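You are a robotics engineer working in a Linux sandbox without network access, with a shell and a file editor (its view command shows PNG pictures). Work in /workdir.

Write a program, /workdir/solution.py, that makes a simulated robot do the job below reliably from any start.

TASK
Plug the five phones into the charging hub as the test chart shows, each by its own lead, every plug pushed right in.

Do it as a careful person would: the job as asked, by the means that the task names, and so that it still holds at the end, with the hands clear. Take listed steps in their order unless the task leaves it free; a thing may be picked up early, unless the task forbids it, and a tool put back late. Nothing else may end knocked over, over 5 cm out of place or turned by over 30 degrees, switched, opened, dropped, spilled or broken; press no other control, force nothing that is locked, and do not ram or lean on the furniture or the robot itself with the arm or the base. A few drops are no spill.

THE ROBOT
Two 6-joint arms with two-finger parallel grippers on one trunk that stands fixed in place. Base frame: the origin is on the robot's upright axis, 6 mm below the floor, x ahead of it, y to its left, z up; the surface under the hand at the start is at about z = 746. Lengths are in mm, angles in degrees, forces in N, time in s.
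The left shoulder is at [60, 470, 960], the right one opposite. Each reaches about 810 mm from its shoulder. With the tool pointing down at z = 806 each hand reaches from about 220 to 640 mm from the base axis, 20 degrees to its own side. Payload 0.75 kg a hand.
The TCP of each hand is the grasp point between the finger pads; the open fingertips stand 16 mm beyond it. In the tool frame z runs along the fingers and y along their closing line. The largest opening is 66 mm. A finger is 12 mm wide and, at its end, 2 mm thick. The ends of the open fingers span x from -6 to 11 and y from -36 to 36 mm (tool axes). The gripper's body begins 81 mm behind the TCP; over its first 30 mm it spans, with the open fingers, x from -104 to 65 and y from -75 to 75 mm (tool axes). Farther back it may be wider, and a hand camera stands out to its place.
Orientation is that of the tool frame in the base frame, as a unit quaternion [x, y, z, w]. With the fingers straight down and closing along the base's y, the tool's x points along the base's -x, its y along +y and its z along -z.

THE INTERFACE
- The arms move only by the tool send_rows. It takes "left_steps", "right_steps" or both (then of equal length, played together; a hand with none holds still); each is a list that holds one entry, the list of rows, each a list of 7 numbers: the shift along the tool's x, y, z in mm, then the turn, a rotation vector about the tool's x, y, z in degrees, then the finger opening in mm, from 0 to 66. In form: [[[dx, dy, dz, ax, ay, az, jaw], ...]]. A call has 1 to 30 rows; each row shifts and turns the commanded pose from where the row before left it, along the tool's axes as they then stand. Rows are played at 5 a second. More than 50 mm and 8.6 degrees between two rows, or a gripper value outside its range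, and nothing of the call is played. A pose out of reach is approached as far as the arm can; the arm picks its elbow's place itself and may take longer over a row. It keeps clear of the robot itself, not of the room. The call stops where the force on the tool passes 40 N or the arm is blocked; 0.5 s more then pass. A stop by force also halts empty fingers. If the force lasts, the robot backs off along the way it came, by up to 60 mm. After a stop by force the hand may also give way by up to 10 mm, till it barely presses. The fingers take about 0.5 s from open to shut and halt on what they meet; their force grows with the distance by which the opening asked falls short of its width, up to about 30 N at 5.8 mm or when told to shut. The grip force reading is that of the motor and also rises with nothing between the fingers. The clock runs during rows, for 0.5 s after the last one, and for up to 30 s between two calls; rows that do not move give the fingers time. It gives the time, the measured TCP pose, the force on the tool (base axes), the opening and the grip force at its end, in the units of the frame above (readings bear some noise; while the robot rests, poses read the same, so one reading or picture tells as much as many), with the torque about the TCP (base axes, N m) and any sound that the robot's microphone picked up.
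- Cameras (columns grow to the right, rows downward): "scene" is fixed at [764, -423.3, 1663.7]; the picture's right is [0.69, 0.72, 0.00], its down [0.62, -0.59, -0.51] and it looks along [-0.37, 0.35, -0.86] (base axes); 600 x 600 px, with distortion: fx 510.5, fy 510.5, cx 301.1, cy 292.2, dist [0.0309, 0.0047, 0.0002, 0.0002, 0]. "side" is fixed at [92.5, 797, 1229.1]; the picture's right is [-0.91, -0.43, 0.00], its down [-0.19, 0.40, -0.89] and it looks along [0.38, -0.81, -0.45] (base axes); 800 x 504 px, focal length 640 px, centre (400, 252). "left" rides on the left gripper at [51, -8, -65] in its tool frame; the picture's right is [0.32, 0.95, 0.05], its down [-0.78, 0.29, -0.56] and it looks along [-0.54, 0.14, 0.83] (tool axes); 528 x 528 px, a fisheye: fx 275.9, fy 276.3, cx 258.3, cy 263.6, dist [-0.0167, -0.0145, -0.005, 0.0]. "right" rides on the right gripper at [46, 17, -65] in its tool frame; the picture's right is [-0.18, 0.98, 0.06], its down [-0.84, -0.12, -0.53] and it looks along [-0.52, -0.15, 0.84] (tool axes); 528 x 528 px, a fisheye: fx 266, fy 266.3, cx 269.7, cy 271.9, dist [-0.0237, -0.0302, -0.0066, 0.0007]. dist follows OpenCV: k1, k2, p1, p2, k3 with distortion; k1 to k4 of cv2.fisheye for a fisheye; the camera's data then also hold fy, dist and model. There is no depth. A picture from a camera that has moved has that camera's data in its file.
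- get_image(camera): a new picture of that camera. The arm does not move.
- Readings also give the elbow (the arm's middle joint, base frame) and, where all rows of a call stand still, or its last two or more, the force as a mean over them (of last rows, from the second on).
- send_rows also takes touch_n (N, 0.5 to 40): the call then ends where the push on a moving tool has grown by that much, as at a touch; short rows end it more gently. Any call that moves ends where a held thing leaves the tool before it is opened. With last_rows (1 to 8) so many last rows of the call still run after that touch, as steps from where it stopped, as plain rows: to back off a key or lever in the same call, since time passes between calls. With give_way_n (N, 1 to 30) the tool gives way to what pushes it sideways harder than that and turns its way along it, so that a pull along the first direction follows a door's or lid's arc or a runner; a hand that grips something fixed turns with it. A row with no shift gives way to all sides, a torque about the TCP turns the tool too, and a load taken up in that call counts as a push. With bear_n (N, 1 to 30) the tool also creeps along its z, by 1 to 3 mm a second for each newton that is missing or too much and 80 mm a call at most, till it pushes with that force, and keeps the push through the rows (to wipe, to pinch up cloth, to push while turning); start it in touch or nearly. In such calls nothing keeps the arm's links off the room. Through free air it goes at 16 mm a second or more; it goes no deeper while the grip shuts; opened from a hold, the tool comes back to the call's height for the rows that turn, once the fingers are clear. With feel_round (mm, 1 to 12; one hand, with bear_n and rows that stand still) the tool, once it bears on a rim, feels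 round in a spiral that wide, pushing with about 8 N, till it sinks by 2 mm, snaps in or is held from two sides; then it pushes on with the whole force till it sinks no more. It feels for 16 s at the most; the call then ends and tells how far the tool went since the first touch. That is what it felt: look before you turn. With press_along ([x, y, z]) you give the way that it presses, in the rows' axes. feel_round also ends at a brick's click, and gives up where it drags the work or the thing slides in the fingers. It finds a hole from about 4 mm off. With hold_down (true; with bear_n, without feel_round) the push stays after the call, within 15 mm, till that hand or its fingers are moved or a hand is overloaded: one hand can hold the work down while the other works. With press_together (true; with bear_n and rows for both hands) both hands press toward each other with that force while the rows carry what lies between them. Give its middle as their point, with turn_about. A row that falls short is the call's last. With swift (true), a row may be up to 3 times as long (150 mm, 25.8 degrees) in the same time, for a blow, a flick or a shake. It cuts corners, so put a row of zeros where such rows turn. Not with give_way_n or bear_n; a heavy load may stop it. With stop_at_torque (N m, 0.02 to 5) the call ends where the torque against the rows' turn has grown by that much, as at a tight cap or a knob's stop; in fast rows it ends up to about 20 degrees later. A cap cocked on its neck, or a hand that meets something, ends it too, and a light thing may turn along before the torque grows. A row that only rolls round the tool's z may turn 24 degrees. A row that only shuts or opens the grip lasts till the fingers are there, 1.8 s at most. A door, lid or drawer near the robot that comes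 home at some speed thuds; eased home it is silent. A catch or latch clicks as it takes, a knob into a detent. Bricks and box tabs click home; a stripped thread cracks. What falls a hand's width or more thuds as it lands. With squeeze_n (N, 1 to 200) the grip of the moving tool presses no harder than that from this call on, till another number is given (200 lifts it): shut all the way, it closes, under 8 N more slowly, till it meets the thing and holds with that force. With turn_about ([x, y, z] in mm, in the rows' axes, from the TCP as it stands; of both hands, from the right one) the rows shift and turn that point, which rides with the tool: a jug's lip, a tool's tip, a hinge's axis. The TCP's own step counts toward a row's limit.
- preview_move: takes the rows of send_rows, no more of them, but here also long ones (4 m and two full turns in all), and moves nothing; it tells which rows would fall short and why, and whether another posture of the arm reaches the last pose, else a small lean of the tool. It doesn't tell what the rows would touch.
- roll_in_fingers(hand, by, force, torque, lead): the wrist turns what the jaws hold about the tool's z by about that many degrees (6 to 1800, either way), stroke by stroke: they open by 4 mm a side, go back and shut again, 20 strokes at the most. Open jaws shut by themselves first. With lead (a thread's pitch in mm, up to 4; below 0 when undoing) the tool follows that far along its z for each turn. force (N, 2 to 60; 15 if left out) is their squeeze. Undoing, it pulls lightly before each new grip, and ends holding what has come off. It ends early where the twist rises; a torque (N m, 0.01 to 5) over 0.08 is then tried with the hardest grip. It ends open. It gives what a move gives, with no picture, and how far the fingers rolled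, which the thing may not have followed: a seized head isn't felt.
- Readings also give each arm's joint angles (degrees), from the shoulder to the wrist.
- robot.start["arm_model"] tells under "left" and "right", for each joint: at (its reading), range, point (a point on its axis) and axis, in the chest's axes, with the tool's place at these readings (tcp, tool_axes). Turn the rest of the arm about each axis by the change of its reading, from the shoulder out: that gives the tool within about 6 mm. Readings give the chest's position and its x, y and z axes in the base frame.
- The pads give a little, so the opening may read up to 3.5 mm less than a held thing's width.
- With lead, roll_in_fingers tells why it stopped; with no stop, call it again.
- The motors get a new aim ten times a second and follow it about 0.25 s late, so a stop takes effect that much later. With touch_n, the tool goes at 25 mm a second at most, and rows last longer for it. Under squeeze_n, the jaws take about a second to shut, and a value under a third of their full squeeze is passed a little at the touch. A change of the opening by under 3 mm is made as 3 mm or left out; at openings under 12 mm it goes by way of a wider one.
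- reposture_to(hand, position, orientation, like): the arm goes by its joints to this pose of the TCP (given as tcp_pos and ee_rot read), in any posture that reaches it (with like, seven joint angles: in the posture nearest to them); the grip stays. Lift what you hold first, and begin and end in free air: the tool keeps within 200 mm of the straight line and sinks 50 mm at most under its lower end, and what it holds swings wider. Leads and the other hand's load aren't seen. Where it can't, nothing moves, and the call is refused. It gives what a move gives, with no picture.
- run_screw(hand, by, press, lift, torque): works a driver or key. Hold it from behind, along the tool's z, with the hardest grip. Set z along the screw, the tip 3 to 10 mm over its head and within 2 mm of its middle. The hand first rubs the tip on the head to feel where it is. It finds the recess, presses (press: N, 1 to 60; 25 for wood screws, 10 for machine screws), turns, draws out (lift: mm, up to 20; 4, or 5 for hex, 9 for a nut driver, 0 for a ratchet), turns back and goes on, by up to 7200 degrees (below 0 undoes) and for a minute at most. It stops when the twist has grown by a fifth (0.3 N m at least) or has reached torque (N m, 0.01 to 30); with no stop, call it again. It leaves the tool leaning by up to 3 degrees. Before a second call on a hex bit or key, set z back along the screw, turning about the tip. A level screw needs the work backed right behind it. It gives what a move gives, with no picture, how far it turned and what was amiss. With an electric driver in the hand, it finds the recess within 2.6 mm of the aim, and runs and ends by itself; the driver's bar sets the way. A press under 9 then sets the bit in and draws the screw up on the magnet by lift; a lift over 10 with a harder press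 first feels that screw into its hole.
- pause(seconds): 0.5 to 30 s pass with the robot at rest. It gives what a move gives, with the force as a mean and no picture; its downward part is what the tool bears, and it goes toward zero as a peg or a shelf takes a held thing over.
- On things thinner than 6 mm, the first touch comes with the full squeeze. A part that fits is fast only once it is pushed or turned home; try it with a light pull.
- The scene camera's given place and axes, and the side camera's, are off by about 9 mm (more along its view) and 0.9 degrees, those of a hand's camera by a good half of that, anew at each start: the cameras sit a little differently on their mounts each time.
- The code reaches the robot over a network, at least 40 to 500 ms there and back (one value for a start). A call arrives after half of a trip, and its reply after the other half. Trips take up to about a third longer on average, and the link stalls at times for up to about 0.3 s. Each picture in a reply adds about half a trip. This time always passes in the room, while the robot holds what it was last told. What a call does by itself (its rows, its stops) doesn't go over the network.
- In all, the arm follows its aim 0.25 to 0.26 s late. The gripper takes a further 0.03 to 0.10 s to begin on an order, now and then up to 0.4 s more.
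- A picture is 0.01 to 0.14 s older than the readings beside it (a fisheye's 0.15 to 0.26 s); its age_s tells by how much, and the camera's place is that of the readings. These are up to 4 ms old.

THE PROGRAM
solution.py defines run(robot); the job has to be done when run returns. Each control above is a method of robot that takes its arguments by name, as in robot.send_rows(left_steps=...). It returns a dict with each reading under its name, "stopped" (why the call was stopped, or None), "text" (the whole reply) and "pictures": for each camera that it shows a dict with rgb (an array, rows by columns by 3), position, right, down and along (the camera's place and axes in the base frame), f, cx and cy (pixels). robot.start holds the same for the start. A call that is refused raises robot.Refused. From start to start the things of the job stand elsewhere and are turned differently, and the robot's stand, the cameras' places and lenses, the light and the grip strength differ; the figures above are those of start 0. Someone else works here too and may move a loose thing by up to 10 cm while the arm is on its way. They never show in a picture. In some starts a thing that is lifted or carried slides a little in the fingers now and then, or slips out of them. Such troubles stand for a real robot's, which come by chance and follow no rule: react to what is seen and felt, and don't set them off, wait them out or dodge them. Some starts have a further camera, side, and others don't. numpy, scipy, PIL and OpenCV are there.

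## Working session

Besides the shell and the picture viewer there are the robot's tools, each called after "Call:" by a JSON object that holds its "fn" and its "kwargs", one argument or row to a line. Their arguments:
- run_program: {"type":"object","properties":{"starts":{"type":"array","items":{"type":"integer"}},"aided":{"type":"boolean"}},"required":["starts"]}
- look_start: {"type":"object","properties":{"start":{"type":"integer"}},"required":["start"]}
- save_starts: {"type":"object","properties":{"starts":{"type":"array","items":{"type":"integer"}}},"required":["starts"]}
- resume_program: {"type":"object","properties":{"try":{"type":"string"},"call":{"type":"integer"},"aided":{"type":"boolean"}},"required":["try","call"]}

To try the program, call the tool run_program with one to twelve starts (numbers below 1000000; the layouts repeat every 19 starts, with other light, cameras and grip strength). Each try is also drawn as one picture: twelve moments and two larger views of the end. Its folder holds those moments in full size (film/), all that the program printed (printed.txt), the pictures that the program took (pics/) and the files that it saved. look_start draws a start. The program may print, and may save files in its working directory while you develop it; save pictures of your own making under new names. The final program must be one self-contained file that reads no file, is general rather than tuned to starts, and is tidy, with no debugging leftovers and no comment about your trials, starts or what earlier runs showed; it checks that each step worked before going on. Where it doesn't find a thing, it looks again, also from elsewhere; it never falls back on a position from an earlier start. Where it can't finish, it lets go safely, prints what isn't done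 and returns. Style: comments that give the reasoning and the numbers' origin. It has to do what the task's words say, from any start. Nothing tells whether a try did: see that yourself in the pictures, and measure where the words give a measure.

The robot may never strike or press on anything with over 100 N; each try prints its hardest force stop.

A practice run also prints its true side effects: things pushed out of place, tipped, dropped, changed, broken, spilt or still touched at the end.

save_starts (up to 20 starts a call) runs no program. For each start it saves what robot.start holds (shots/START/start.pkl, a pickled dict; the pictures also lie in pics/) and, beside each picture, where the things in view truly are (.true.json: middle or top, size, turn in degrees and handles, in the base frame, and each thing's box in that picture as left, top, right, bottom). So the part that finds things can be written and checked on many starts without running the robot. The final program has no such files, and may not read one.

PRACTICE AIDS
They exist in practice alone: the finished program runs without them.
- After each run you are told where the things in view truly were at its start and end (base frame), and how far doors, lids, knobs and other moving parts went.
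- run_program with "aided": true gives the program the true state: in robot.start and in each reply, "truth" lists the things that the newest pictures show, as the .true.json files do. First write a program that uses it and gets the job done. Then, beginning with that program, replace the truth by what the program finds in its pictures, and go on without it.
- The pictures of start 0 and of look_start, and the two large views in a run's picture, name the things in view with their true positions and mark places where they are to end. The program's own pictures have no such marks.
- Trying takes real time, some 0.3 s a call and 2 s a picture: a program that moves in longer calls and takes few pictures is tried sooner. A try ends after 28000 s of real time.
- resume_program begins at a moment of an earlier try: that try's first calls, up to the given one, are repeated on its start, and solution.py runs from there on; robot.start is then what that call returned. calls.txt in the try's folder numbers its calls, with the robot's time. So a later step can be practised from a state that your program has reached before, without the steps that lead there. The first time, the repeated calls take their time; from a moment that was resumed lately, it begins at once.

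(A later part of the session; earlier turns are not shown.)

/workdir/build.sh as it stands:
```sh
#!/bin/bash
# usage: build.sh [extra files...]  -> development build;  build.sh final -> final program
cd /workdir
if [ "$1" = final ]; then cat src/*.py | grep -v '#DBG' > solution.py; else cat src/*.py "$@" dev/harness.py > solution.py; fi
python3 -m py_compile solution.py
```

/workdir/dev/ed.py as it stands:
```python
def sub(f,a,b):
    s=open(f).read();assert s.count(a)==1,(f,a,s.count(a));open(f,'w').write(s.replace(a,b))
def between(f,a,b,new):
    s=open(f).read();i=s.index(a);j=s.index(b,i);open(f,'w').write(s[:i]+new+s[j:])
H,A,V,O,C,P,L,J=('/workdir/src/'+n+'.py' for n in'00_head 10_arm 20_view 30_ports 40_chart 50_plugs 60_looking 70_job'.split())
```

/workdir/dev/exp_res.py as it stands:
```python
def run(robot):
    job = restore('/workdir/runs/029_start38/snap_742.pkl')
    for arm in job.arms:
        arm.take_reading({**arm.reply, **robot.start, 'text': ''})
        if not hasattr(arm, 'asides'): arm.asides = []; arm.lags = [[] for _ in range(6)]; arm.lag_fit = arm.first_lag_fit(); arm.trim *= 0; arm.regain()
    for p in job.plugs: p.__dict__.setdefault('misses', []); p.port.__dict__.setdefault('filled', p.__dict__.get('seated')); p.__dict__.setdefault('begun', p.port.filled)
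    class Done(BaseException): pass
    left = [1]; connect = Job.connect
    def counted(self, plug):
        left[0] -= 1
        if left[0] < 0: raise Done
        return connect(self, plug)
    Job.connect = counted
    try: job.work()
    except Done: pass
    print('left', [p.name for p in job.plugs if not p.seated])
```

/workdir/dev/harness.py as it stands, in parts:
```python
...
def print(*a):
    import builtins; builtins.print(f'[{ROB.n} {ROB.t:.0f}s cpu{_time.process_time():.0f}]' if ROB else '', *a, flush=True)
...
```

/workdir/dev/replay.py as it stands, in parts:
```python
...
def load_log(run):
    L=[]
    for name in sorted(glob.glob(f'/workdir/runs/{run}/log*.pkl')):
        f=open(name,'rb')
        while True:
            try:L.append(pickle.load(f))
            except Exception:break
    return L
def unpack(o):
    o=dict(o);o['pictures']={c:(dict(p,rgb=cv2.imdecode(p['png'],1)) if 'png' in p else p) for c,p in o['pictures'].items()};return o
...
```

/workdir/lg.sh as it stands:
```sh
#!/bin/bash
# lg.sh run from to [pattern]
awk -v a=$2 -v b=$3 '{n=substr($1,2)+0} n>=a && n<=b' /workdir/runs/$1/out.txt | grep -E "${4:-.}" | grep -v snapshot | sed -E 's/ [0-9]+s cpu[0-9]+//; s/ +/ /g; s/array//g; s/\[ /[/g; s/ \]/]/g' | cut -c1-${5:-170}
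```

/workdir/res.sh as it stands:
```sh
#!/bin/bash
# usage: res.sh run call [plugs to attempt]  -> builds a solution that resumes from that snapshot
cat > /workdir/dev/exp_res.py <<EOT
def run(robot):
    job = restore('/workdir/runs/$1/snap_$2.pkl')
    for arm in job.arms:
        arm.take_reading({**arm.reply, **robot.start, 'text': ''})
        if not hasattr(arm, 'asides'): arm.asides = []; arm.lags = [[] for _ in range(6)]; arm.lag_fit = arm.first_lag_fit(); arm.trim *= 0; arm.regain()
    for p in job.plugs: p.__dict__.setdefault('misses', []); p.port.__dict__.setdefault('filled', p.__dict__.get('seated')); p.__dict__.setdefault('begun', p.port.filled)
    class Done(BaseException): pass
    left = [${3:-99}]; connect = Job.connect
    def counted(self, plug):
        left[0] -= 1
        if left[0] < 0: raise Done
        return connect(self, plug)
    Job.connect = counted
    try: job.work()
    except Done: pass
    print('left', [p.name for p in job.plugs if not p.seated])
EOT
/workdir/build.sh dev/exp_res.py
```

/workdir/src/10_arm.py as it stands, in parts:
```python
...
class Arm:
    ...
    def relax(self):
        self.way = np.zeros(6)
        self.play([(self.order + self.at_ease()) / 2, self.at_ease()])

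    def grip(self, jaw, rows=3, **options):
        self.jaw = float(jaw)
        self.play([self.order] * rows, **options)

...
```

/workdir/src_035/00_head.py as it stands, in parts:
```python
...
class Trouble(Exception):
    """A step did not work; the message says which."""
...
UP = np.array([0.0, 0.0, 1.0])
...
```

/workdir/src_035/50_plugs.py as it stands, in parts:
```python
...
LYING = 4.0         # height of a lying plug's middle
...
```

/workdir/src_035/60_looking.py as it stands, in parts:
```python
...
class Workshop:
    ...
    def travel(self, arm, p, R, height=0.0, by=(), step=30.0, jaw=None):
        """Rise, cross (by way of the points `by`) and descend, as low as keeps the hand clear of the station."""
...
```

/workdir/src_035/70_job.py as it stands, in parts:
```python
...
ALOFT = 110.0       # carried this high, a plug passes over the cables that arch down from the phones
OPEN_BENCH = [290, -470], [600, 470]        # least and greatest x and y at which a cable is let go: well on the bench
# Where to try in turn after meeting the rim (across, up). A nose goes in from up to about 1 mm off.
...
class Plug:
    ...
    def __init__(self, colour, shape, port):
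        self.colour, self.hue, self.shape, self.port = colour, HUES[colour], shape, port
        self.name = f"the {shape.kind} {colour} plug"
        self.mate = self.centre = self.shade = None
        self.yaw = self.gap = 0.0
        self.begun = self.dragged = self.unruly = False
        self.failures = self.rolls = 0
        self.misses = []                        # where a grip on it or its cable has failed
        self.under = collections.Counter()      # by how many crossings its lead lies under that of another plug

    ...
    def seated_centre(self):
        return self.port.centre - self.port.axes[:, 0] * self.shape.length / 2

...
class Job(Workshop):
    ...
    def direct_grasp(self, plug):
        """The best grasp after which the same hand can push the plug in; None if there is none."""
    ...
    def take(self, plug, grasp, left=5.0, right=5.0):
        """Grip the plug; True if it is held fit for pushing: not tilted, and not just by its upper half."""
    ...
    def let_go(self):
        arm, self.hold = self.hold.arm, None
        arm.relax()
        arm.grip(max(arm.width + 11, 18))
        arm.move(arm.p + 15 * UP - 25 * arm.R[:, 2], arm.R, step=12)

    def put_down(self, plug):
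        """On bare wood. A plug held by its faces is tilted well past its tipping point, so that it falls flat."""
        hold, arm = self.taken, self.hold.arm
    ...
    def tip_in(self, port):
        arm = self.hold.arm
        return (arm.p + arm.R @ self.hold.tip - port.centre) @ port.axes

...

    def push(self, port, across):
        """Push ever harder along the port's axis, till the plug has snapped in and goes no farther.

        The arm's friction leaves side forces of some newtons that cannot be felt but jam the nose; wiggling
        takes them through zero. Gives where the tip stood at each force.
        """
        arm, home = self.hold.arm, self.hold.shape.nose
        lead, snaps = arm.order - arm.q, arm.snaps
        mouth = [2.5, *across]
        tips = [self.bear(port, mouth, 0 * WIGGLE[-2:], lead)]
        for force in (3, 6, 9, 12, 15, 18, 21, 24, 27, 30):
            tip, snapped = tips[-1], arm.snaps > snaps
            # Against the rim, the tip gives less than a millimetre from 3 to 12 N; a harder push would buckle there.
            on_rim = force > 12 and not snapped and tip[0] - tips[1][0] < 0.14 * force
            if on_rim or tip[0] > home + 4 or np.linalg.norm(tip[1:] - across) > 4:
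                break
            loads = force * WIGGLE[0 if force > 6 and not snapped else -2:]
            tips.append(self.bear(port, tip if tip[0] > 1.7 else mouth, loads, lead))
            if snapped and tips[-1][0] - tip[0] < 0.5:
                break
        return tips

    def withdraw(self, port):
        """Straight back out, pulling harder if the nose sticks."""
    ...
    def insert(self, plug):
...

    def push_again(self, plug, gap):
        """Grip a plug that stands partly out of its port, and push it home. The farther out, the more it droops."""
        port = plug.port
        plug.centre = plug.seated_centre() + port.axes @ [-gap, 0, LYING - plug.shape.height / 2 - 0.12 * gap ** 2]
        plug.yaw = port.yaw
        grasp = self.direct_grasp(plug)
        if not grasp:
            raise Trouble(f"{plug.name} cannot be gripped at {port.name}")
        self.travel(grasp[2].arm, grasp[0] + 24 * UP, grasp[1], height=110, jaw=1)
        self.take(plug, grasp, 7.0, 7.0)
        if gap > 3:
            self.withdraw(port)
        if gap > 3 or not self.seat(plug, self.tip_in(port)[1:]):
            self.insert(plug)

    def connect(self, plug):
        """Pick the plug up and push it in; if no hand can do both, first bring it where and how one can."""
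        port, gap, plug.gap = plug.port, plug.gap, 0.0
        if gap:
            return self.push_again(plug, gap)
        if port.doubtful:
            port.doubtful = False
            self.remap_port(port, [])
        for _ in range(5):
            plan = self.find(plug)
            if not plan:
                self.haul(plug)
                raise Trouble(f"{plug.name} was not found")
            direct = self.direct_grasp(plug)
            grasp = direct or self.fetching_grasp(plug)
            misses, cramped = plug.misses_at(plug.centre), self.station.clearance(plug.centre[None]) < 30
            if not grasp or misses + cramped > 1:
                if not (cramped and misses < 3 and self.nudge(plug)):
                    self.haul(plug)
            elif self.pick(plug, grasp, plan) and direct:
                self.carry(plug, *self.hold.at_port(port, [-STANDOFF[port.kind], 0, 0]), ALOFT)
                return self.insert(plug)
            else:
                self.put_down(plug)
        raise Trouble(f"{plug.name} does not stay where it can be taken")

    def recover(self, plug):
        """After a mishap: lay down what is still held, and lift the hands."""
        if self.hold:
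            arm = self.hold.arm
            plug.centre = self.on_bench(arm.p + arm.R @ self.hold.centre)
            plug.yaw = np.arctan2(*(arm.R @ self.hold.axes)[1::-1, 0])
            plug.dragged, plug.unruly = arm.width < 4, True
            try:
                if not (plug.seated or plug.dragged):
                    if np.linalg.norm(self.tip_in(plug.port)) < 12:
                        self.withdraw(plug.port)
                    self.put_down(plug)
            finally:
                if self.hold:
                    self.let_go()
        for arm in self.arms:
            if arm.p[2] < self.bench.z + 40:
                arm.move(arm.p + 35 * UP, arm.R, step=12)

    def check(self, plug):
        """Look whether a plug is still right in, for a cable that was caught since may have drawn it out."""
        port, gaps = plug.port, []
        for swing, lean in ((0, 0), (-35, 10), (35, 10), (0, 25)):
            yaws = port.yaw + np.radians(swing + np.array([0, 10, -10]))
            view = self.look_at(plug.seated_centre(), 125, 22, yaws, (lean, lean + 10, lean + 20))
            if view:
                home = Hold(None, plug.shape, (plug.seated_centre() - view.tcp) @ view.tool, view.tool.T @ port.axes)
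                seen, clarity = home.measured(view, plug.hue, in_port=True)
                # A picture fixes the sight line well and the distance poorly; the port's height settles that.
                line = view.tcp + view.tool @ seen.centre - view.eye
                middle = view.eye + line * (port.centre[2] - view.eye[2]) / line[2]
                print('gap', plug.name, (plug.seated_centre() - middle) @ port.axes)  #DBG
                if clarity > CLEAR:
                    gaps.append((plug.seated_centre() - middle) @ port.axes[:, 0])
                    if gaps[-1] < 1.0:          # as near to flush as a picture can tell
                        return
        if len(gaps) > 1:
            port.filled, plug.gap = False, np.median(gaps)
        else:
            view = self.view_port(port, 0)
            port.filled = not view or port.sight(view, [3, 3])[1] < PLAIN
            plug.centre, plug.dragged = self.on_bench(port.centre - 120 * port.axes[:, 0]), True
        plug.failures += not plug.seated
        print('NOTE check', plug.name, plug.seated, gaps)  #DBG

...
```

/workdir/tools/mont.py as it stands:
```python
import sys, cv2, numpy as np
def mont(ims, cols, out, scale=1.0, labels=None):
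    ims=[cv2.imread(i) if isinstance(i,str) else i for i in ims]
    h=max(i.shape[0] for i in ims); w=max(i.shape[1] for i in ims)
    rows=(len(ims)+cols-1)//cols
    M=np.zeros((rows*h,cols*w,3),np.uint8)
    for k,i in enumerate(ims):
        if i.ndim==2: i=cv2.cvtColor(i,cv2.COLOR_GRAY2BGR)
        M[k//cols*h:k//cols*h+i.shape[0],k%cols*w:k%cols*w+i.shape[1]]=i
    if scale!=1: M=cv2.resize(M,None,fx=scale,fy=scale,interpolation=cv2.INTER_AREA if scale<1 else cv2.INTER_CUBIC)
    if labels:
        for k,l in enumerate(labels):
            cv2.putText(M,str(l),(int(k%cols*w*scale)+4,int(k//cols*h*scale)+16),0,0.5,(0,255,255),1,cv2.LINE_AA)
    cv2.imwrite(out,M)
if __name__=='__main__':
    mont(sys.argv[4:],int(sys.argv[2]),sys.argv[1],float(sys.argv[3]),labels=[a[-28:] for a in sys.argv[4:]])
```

```bash
cd /workdir && cat src/60_looking.py; ./lg.sh 036_start66 255 275 "." 200 | head -20; ./lg.sh 036_start67 248 335 "spot|NOTE|haul|shut|Try" 170 | head -40
```

```text
# ---------------------------------------------------------------- moving about and looking

def skin(corners, count):
    """Points all over a convex solid: `count` of them on the line between each two of its corners."""
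    return np.unique(np.concatenate([np.linspace(a, b, count) for a, b in itertools.combinations(corners, 2)]), axis=0)


FINGER_SKIN = skin(FINGER[:8], 12)
# The rest of the hand in the tool frame, from the task's figures: brackets, rails and camera.
HAND = skin(np.array([[x, sense * y, z] for sense in (1, -1) for x, y, z in
                      [(-104, 25, -81), (65, 35, -81), (30, 75, -81), (-30, 75, -81), (55, 25, -62)]], float), 5)

# Calibration postures of the left hand (x, y, height over the bench, yaw, lean, roll); the right one mirrors
# them. They turn every joint widely, yet stay high above the near half of the bench, where nothing tall stands.
SURVEY = [(340, 200, 240, 0, 0, 0), (360, 300, 230, 0, -10, 0), (380, 430, 210, -20, -10, -10),
          (480, 470, 190, -40, 0, 0), (520, 480, 180, -10, 12, 10), (500, 370, 170, 20, 15, 0),
          (470, 310, 170, 45, -5, -10), (420, 330, 150, 30, -20, 10), (400, 400, 120, 0, -25, -15),
          (370, 260, 130, -30, -10, 15), (360, 150, 150, -50, 0, 0), (370, 60, 170, -20, -10, 0),
          (380, 20, 200, 0, 10, 0), (440, 130, 200, 0, 10, 0)]


class Workshop:
    """Both arms and what is known of the place. Only one hand is out at a time; the other waits aloft."""

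    def __init__(self, robot):
        self.arms = [Arm(robot, "left"), Arm(robot, "right")]
        self.bench = Bench(self.arms)
        self.station = None

    def clearance(self, p, R, jaw):
        """Least distance of the fingers from the station, and of the rest of the hand from station and bench."""
        finger = FINGER_SKIN + [0, jaw / 2, 0]
        fingers, body = p + np.r_[finger, finger * [1, -1, 1]] @ R.T, p + HAND @ R.T
        return min(self.station.clearance(np.r_[fingers, body]), body[:, 2].min() - self.bench.z - 8)

    def park(self, arm):
        home = np.array([330, arm.sign * 430, self.bench.z + 290])
        if np.linalg.norm(arm.p - home) > 30:
            above = np.r_[arm.p[:2], max(arm.p[2], self.bench.z + 120)]
            arm.follow(arm.path([above, home - 10 * UP, home], tool_axes(0, 0), step=40))

    def travel(self, arm, p, R, height=0.0, by=(), step=30.0, jaw=None):
        """Rise, cross (by way of the points `by`) and descend, as low as keeps the hand clear of the station."""
        for other in self.arms:
            if other is not arm:
                self.park(other)
        if jaw is not None:
            arm.jaw = float(jaw)
        jaw = arm.jaw or arm.width
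        wanted = min(12.0, self.clearance(p, R, jaw) - 4, self.clearance(arm.p, arm.R, jaw) - 4)
        for lift in (0, 25, 50, 80, 120):
            top = max(arm.p[2], p[2], self.bench.z + height) + lift
            path = arm.path([np.r_[point[:2], top] for point in (arm.p, *by, p)] + [p], R, step)
            if all(self.clearance(*arm.chain.true_pose(q), jaw) > wanted for q in path):
                return arm.follow(path)
        raise Trouble(f"the {arm.side} hand has no clear way to {np.round(p)}")

    def look_at(self, target, distance, slant, yaws, leans, arms=None):
        """Picture of a point from the first pose within reach; None if there is none.

        The point is to lie `distance` from the camera and `slant` degrees ahead of the fingers' direction:
        at 30 it shows between the fingertips, below that in the free half of the picture.
        """
        nearest = sorted(arms or self.arms, key=lambda arm: np.linalg.norm(arm.chain.points[1] - target))
        for lean, yaw, arm in itertools.product(leans, yaws, nearest):
            eye, R = arm.chain.mount()[0], tool_axes(yaw, np.radians(lean))
            ray = unit(np.array([-np.sin(np.radians(slant)), -eye[1] / 130, np.cos(np.radians(slant))]))
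            p = target - R @ (eye + distance * ray)
            if arm.chain.room(p, R) > 3 and self.clearance(p, R, JAW_OPEN) > 10 and p[2] > self.bench.z + 40:
                self.travel(arm, p, R, height=100)
                if arm.jaw < JAW_OPEN:
                    arm.grip(JAW_OPEN)
                return arm.look()
        return None

    def calibrate(self):
        for arm in self.arms:
            arm.regain()
            self.park(arm)
        for arm in self.arms:
            views = []
            for x, y, height, yaw, lean, roll in SURVEY:
                arm.move([x, arm.sign * y, self.bench.z + height],
                         tool_axes(*np.radians([arm.sign * yaw, lean, arm.sign * roll])))
                views.append(arm.look())
            self.park(arm)
            self.bench.learn_wood(views)
            self.bench.learn_white(views)
            for view in views:
                self.bench.add(view)
        if not any(self.bench.calibrate() < 0.3 for _ in range(3)):
            raise Trouble("the hand cameras could not be calibrated on the bench")

    def find_station(self):
        """From the calibration views; failing that, from a further row of views along the bench."""
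        views = list(self.bench.views)
        for y in (60, 180, 300, None):
            try:
                self.station = Station(views, self.bench.z)
                return
            except Trouble:
                if y is None:
                    raise
            for arm in self.arms:
                arm.move([430, arm.sign * y, self.bench.z + 240], tool_axes(0, 0))
                views.append(arm.look())
                self.park(arm)

    def add_views(self, views):
        """Tie further views into the calibration, which also gives each its own exact pose."""
        views = [view for view in views if view]
        for view in views:
            self.bench.add(view)
        self.bench.link(views, 4)
        self.bench.adjust([2, 0.6, 0.3])
        return views

    def view_port(self, port, swing, distance=140, arms=None):
        yaws = port.yaw + np.radians(swing + np.array([0, 10, -10]))
        return self.look_at(port.centre, distance, 33, yaws, (15, 22, 30), arms)

    def map_ports(self):
        """Each hand looks at the three phones and three hub ports on its side; then at any still unsure."""
        station, views = self.station, []
        for arm, order in zip(self.arms, (1, -1)):
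            for k, port in enumerate(station.phones[::order][:3] + station.hub[::order][2::-1]):
                views.append(self.view_port(port, -arm.sign * (20 if k % 2 == 0 else 0), arms=[arm]))
        views = self.add_views(views)
        for reach in ([12, 8], [12, 8], [4, 3]):
            for port in station.hub + station.phones:
                port.triangulate(views, reach)
            station.settle()
        for port in station.hub + station.phones:
            if len(port.sightings) < 3:
                self.remap_port(port, views)
        for arm in self.arms:
            self.bench.learn_white([view for view in self.bench.views if view.side == arm.side])

    def remap_port(self, port, views):
        for swing, distance in ((18, 140), (-18, 140), (0, 130), (30, 160), (-30, 160)):
            views += self.add_views([self.view_port(port, swing, distance)])
            if port.triangulate(views, [12, 8]):
                self.station.settle()
                if port.triangulate(views, [4, 3]):
                    return
        raise Trouble(f"{port.name} was not found")

    def read_wiring(self):
        """(lead colour, hub port, phone port) for each line of the chart, once two pictures of it agree."""
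        station, readings = self.station, {}
        phones = read_phone_colours(station)
        if phones is None:
            raise Trouble("the phones' colours could not be told apart")
        for swing, y in itertools.product((0, 12, -12, 24, -24), (0, -75, 60, -35, -125, 110, -175, 160)):
            view = self.look_at(station.at(290, y, 170), 380, 55, [station.yaw + np.radians(swing)], (25, 30))
            reading = view and read_chart(view, station.chart)
            if reading:
                readings[view], icon = reading
                for earlier, lines in readings.items():
                    if lines == readings[view] and np.linalg.norm(earlier.eye - view.eye) > 40:
                        station.chart = locate_chart(earlier, view, icon, station.chart)
                        print('chart', station.local(station.chart.icon), np.degrees([station.chart.yaw, station.yaw]), station.origin)  #DBG
                        return [(lead, port, station.phones[phones.index(phone)])
                                for (lead, phone), port in zip(lines, station.hub)]
        raise Trouble("the chart could not be read")


[255] above [0.19 -0.65 11.79]
[259] shut [2.64 -1.96 2.63] 10.8
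[261] ROBOT: ['stopped in row 5 (left hand): the held thing left the tool; the commanded pose is now the measured one']
[262] Trying again: the left arm was stopped (stopped in row 5 (left hand): the held thing left the tool; the commanded pose is now the measured one).
[265] ===== the wide white plug
[268] spot True [(0.65, 0.52, 1.01, 523.0, 230.0, -19)]
[270] spot True [(0.66, 0.53, 1.0, 523.0, 230.0, -19)]
[272] pick left gaps 6.0 3.0 hue [0.99 1.] z [0.42 0. -0.91] q [29. 35. 100. -14. 21. 21.]
[274] above [0.8 1.62 11.5]
[251] spot True [(0.6, 0.56, 1.17, 498.0, 231.0, 17)]
[253] spot False [(0.45, 0.51, 1.01, 454.0, 201.0, 25)]
[255] spot False [(0.55, 0.52, 0.85, 445.0, 208.0, 17)]
[257] spot True [(0.59, 0.57, 1.11, 498.0, 231.0, 17)]
[261] NOTE haul the wide white plug [497.84 230.68 743.14] [439.43 211.34 743.14] 15 [391.43 353.22 755.14] left
[268] shut [0.27 -4.17 3.08] 0.0
[273] spot False []
[275] spot False []
[277] spot False []
[279] spot False []
[281] spot False [(0.49, 0.51, 1.03, 504.0, 236.0, 24)]
[283] spot False []
[285] spot False []
[287] spot False []
[289] spot False []
[291] spot False []
[295] spot False []
[298] spot False []
[301] spot False [(0.86, 0.65, 0.62, 532.0, -291.0, -61), (0.75, 0.86, 0.62, 496.0, -305.0, -62)]
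[303] spot False [(0.56, 0.6, 0.65, 533.0, -287.0, -57)]
[305] spot False [(0.88, 0.7, 0.65, 531.0, -291.0, -62), (0.68, 0.84, 0.62, 495.0, -305.0, -63)]
[307] spot False []
[309] spot False [(0.87, 0.7, 0.62, 533.0, -291.0, -60), (0.78, 0.86, 0.63, 496.0, -304.0, -62)]
[311] spot False [(0.87, 0.68, 0.67, 531.0, -289.0, -61), (0.7, 0.85, 0.65, 496.0, -304.0, -61)]
[313] spot False []
[315] spot False []
[320] NOTE haul the wide white plug [497.84 230.68 743.14] [423.43 189.34 743.14] 30 [375.13 331.95 755.14] left
[325] shut [0.2 0.03 -0.15] 2.8
[326] hauled 2.8
[328] Trying again: the wide white plug was not found.
[331] spot True [(0.86, 0.59, 1.16, 483.0, 327.0, 27)]
[333] spot True [(0.87, 0.59, 1.1, 483.0, 327.0, 26)]
```

```bash
cd /workdir/dev && python3 - <<'EOF'
from ed import *
sub(J,'''OPEN_BENCH =''','''PLAY = 2.2          # a tug on its cable can draw a plug 1.5 mm out before its catch holds; pictures add some doubt
OPEN_BENCH =''')
sub(J,'''        self.begun = self.dragged = self.unruly = False''','''        self.begun = self.dragged = self.unruly = self.pushed_again = False''')
sub(J,'''    def push(self, port, across):
        """Push ever harder along the port's axis, till the plug has snapped in and goes no farther.
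''','''    def push(self, port, across, least=12):
        """Push ever harder along the port's axis, till the plug has snapped in or stays put under `least` newtons.
''')
sub(J,'''on_rim = force > 12 and''','''on_rim = force > least and''')
between(J,'''    def push_again(self, plug, gap):''','''        if port.doubtful:''','''    def push_again(self, plug):
        """Grip a plug that stands partly out of its port, and push it home. The farther out, the more it droops."""
        port, gap = plug.port, plug.gap
        port.filled, plug.gap, plug.pushed_again = True, 0.0, True      # the next check will tell
        plug.centre = plug.seated_centre() + port.axes @ [-gap, 0, LYING - plug.shape.height / 2 - 0.12 * gap ** 2]
        plug.yaw = port.yaw
        grasp = self.direct_grasp(plug)
        if not grasp:
            raise Trouble(f"{plug.name} cannot be gripped at {port.name}")
        self.travel(grasp[2].arm, grasp[0] + 24 * UP, grasp[1], height=ALOFT, jaw=1)
        self.take(plug, grasp, 7.0, 7.0)
        if gap < PLAY:
            self.push(port, self.tip_in(port)[1:], least=18)
            self.let_go()
        else:
            port.filled = False
            self.withdraw(port)
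            self.insert(plug)

    def connect(self, plug):
        """Pick the plug up and push it in; if no hand can do both, first bring it where and how one can."""
        port = plug.port
        if plug.gap:
            return self.push_again(plug)
''')
sub(J,'''                    if gaps[-1] < 1.0:          # as near to flush as a picture can tell
                        return
''','''                    if np.median(gaps) < (1.0 if plug.pushed_again else 0.3):       # a flush plug reads -1 to 0.3
                        return
''')
sub(J,'''        arm, self.hold = self.hold.arm, None
        arm.relax()
        arm.grip(max(arm.width + 11, 18))
''','''        arm, self.hold = self.hold.arm, None
        p0 = arm.p  #DBG
        arm.relax()
        p1, f1 = arm.p, arm.force  #DBG
        arm.grip(max(arm.width + 11, 18))
        print('   letgo', p1 - p0, arm.p - p0, f1, arm.force)  #DBG
''')
EOF
cd .. && sed -i 's/p.__dict__.setdefault(.misses., \[\]);/p.__dict__.setdefault("pushed_again", False);/' res.sh && ./res.sh 035_start52 463
```

```text
(no output)
```

Call:
{"fn": "resume_program", "kwargs": {
  "try": "035_start52",
  "call": 463
}}

```text
start 52: the program ran to its end; ended at 1025 s after 24 calls; force stops 0; side effects: none; picture: runs/037_start52/film.png
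truly, at the start (base frame, mm): red test lead middle [353.0, 317.0, 733.0]; wide red plug middle [485.0, 335.0, 734.0], turned -64.0 degrees; slim red plug middle [445.0, 349.0, 734.0], turned -124.0 degrees; white test lead middle [331.0, 202.0, 732.0]; wide white plug middle [459.0, 213.0, 734.0], turned -106.0 degrees; slim white plug middle [435.0, 116.0, 734.0], turned -132.0 degrees; blue test lead middle [346.0, -319.0, 732.0]; wide blue plug middle [502.0, -343.0, 734.0], turned -109.0 degrees; slim blue plug middle [405.0, -332.0, 734.0], turned -53.0 degrees; yellow test lead middle [484.0, 253.0, 733.0]; wide yellow plug middle [640.0, 281.0, 734.0], turned -84.0 degrees; slim yellow plug middle [554.0, 250.0, 734.0], turned -61.0 degrees; grey test lead middle [341.0, -475.0, 733.0]; wide grey plug middle [437.0, -387.0, 734.0], turned -40.0 degrees; slim grey plug middle [451.0, -441.0, 734.0], turned -71.0 degrees; purple phone middle [547.0, -138.0, 798.0], turned -91.0 degrees
truly, at the end (base frame, mm): red test lead middle [327.0, 13.0, 755.0]; wide red plug middle [405.0, 50.0, 753.0], turned -92.0 degrees; slim red plug middle [469.0, 31.0, 798.0], turned -92.0 degrees; white test lead middle [338.0, 92.0, 753.0]; wide white plug middle [404.0, -1.0, 753.0], turned -93.0 degrees; slim white plug middle [470.0, 113.0, 798.0], turned -90.0 degrees; blue test lead middle [345.0, -134.0, 754.0]; wide blue plug middle [404.0, -52.0, 753.0], turned -91.0 degrees; slim blue plug middle [464.0, -136.0, 798.0], turned -95.0 degrees; yellow test lead middle [327.0, -65.0, 752.0]; wide yellow plug middle [402.0, -103.0, 753.0], turned -92.0 degrees; slim yellow plug middle [467.0, -53.0, 798.0], turned -91.0 degrees; grey test lead middle [324.0, -214.0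, 752.0]; wide grey plug middle [402.0, -154.0, 753.0], turned -91.0 degrees; slim grey plug middle [464.0, -220.0, 798.0], turned -91.0 degrees; pink phone middle [552.0, 112.0, 798.0], turned -91.0 degrees
```

```bash
cd /workdir && ./lg.sh 037_start52 0 30 "=====|push|ROBOT|gap the slim blue|letgo|shut|NOTE" 130
```

```text
[0] ===== the slim blue plug
[0] ===== check
[7] gap the slim blue plug [1.18 -1.08 0.]
[9] gap the slim blue plug [0.73 -1.22 0.]
```

```bash
cd /workdir && head -8 runs/037_start52/out.txt | cut -c1-200
```

```text
[0 0s cpu1] snapshot 0
[0 0s cpu1] ===== the slim blue plug
[0 0s cpu1] Trying again: the slim blue plug cannot be gripped at phone 4.
[0 0s cpu2] snapshot 0
[0 0s cpu2] ===== check
[3 981s cpu2] fit [3.61, 3.61, 3.61, 3.6] [0.29 0.3  0.95] [-2.06 -1.42 -0.24]
[3 981s cpu2] gap the slim grey plug [-0.56  0.01  0.  ]
[5 985s cpu3] fit [4.2, 4.2, 4.2, 4.2] [0.24 0.85 0.59] [-2.57  1.39 -0.14]
```

```bash
cd /workdir/dev && python3 - <<'EOF'
from ed import *
sub(J,'''        port, gap = plug.port, plug.gap
        port.filled, plug.gap, plug.pushed_again = True, 0.0, True      # the next check will tell
''','''        port, gap = plug.port, plug.gap
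        plug.pushed_again = True
''')
sub(J,'''        if gap < PLAY:
            self.push(port, self.tip_in(port)[1:], least=18)
            self.let_go()
        else:
            port.filled = False
''','''        port.filled, plug.gap = gap < PLAY, 0.0
        if plug.seated:
            self.push(port, self.tip_in(port)[1:], least=18)
            self.let_go()
        else:
''')
sub(J,'''        """After a mishap: lay down what is still held, and lift the hands."""
''','''        """After a mishap: lay down what is still held, and lift the hands."""
        if plug.gap:        # it has not left its port, so it is to be checked anew
            plug.port.filled, plug.gap = True, 0.0
''')
EOF
cd .. && ./res.sh 035_start52 463
```

```text
(no output)
```

Call:
{"fn": "resume_program", "kwargs": {
  "try": "035_start52",
  "call": 463
}}

```text
start 52: the program ran to its end; ended at 1054 s after 38 calls; force stops 0; side effects: none; picture: runs/038_start52/film.png
truly, at the start (base frame, mm): red test lead middle [353.0, 317.0, 733.0]; wide red plug middle [485.0, 335.0, 734.0], turned -64.0 degrees; slim red plug middle [445.0, 349.0, 734.0], turned -124.0 degrees; white test lead middle [331.0, 202.0, 732.0]; wide white plug middle [459.0, 213.0, 734.0], turned -106.0 degrees; slim white plug middle [435.0, 116.0, 734.0], turned -132.0 degrees; blue test lead middle [346.0, -319.0, 732.0]; wide blue plug middle [502.0, -343.0, 734.0], turned -109.0 degrees; slim blue plug middle [405.0, -332.0, 734.0], turned -53.0 degrees; yellow test lead middle [484.0, 253.0, 733.0]; wide yellow plug middle [640.0, 281.0, 734.0], turned -84.0 degrees; slim yellow plug middle [554.0, 250.0, 734.0], turned -61.0 degrees; grey test lead middle [341.0, -475.0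, 733.0]; wide grey plug middle [437.0, -387.0, 734.0], turned -40.0 degrees; slim grey plug middle [451.0, -441.0, 734.0], turned -71.0 degrees; purple phone middle [547.0, -138.0, 798.0], turned -91.0 degrees
truly, at the end (base frame, mm): red test lead middle [327.0, 13.0, 755.0]; wide red plug middle [405.0, 50.0, 753.0], turned -92.0 degrees; slim red plug middle [469.0, 31.0, 798.0], turned -92.0 degrees; white test lead middle [338.0, 92.0, 753.0]; wide white plug middle [404.0, -1.0, 753.0], turned -93.0 degrees; slim white plug middle [470.0, 113.0, 798.0], turned -90.0 degrees; blue test lead middle [345.0, -135.0, 754.0]; wide blue plug middle [404.0, -52.0, 753.0], turned -91.0 degrees; slim blue plug middle [465.0, -137.0, 798.0], turned -91.0 degrees; yellow test lead middle [327.0, -65.0, 752.0]; wide yellow plug middle [402.0, -103.0, 753.0], turned -92.0 degrees; slim yellow plug middle [467.0, -53.0, 798.0], turned -91.0 degrees; grey test lead middle [324.0, -214.0, 752.0]; wide grey plug middle [402.0, -154.0, 753.0], turned -91.0 degrees; slim grey plug middle [464.0, -220.0, 798.0], turned -91.0 degrees; pink phone middle [552.0, 112.0, 798.0], turned -91.0 degrees
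```

```bash
cd /workdir && ./lg.sh 038_start52 0 60 "=====|push|ROBOT|gap the slim blue|letgo|shut|NOTE|Try" 130
```

```text
[0] ===== the slim blue plug
[6] shut [0.29 -0.52 -2.09] 11.3
[7] push 0 [5.71 -0.63 -0.42] [2.24 2.26 5.1] 11.3
[8] push 3 [5.73 -0.83 -0.41] [-4.29 -0.61 3.3] 11.3
[9] push 6 [5.82 -0.88 -0.43] [-5.24 1.36 2.2] 11.3
[10] push 9 [6.1 -0.45 -0.45] [-9.18 2.86 3.5] 11.3
[11] push 12 [7. -1.08 -0.45] [-13.66 -1.56 4.7] 11.3
[12] push 15 [7.28 -0.91 -0.41] [-12.5 3.77 1.7] 11.3
[13] push 18 [7.55 -0.75 -0.41] [-19.49 -0.62 3.7] 11.3
[15] letgo [-0.4 0.59 0.31] [-0.5 0.7 0.29] [0.7 -0.7 0.9] [0.06 -0.07 -0.09]
[16] ===== check
[23] gap the slim blue plug [-0.19 -0.03 0.]
```

```bash
cd /workdir && ./lg.sh 036_start64 335 440 "=====|push|ROBOT|gap the slim grey|fit|NOTE|Try" 130 | sed -n '1,22p;$p'; ./lg.sh 036_start64 438 438 "fit"; cd dev; python3 - <<'EOF'
from replay import *
ims=[];lab=[]
for run,n in(('036_start64',438),('036_start70',534),('036_start67',521),('035_start52',441)):
    L=load_log(run);k,kw,o=L[n];im=unpack(o)['pictures'][kw['camera']]['rgb'][:,:,::-1].copy()
    im=cv2.rotate(im,cv2.ROTATE_180)[240:400,180:340]
    ims.append(np.clip(255*(im/255.)**0.75,0,255).astype(np.uint8));lab.append(f'{run}:{n}')
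mont(ims,4,'/workdir/v/a.png',2.2,lab)
EOF
```

```text
[341] fit [3.66, 3.57, 3.56, 3.56] [-1.54 0.17 0.36] [-0.31 -2.88 -2.]
[346] push 0 [-0.69 0.07 -0.17] [-6.02 -4.93 2.6] 11.6
[347] push 3 [0.35 0.54 -0.28] [-10.2 -4.46 3.3] 11.6
[348] push 6 [0.62 0.19 -0.31] [-12.73 -4.81 1.8] 11.6
[349] push 9 [1.58 0.55 -0.23] [-12.75 -2. 1.3] 11.6
[350] push 12 [1.99 0.51 -0.44] [-16.16 -0.38 0.6] 11.6
[350] NOTE missed the slim grey plug [-0.76 0.] [1.99 0.51 -0.44]
[355] fit [3.48, 3.39, 3.47, 3.39] [-0.19 -0. 0.26] [-1.72 -0.23 -4.38]
[360] push 0 [-0.58 0.5 0.7] [-6.83 -4.98 2.7] 11.6
[361] push 3 [-0.03 0.74 0.62] [-10.21 -4.66 3.2] 11.6
[362] push 6 [0.15 0.86 0.49] [-13.54 -3.45 3.2] 11.6
[363] push 9 [0.7 -0.27 0.38] [-17.64 -4.9 3.4] 11.6
[364] push 12 [2.54 -0.61 0.39] [-16.63 -3.16 2.6] 11.6
[365] ROBOT: ['heard: snap']
[365] push 15 [5.62 -1.05 0.56] [-14.2 0.4 -1.1] 11.6
[366] push 18 [5.8 -0.96 0.3] [-22.45 -3.19 0.6] 11.6
[369] ===== the slim red plug
[384] fit [3.73, 3.73, 3.71, 3.75] [-0.35 -0.02 -0.] [-0.56 -0. 0.35]
[387] push 0 [-0.05 -0.46 -0.54] [-4.64 4.3 1.8] 11.6
[388] push 3 [0.64 -0.61 -0.63] [-6.32 3.1 1.8] 11.6
[389] push 6 [1.48 -0.6 -0.57] [-9.37 2.4 0.8] 11.6
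[390] push 9 [2.74 -0.42 -0.7] [-11.9 1.96 2.8] 11.6
[440] fit [3.77, 3.77, 3.77, 3.77] [0.04 0.46 0.72] [-3.03 2.31 0.23]
[438] fit [3.75, 3.75, 3.75, 3.75] [0.59 -0.61 0.82] [0.22 1.39 2.44]
```

View /workdir/v/a.png

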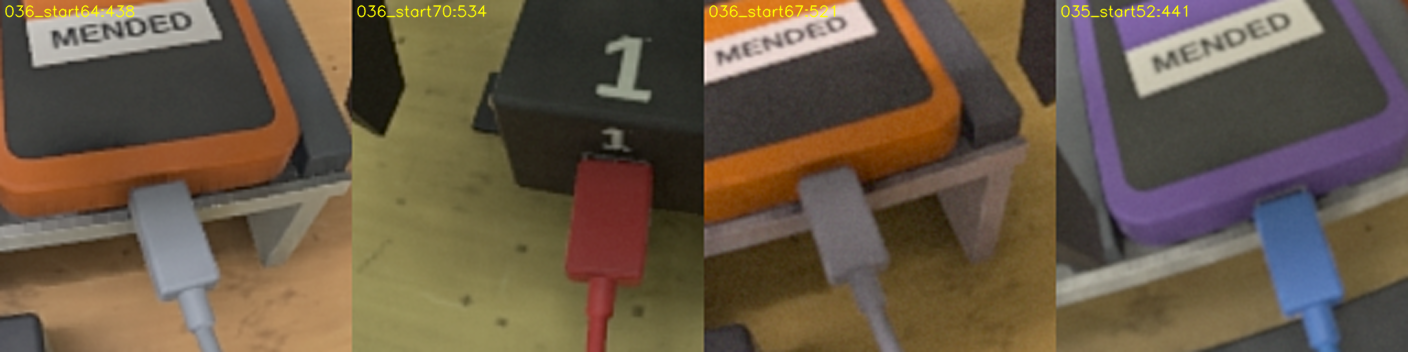

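```bash
cd /workdir && ./build.sh && rm -f runs/036_start{65,68,69,71,72,73,74,76}/snap_* runs/03[78]*/snap_*; cp -r src src_039
```

```text
(no output)
```

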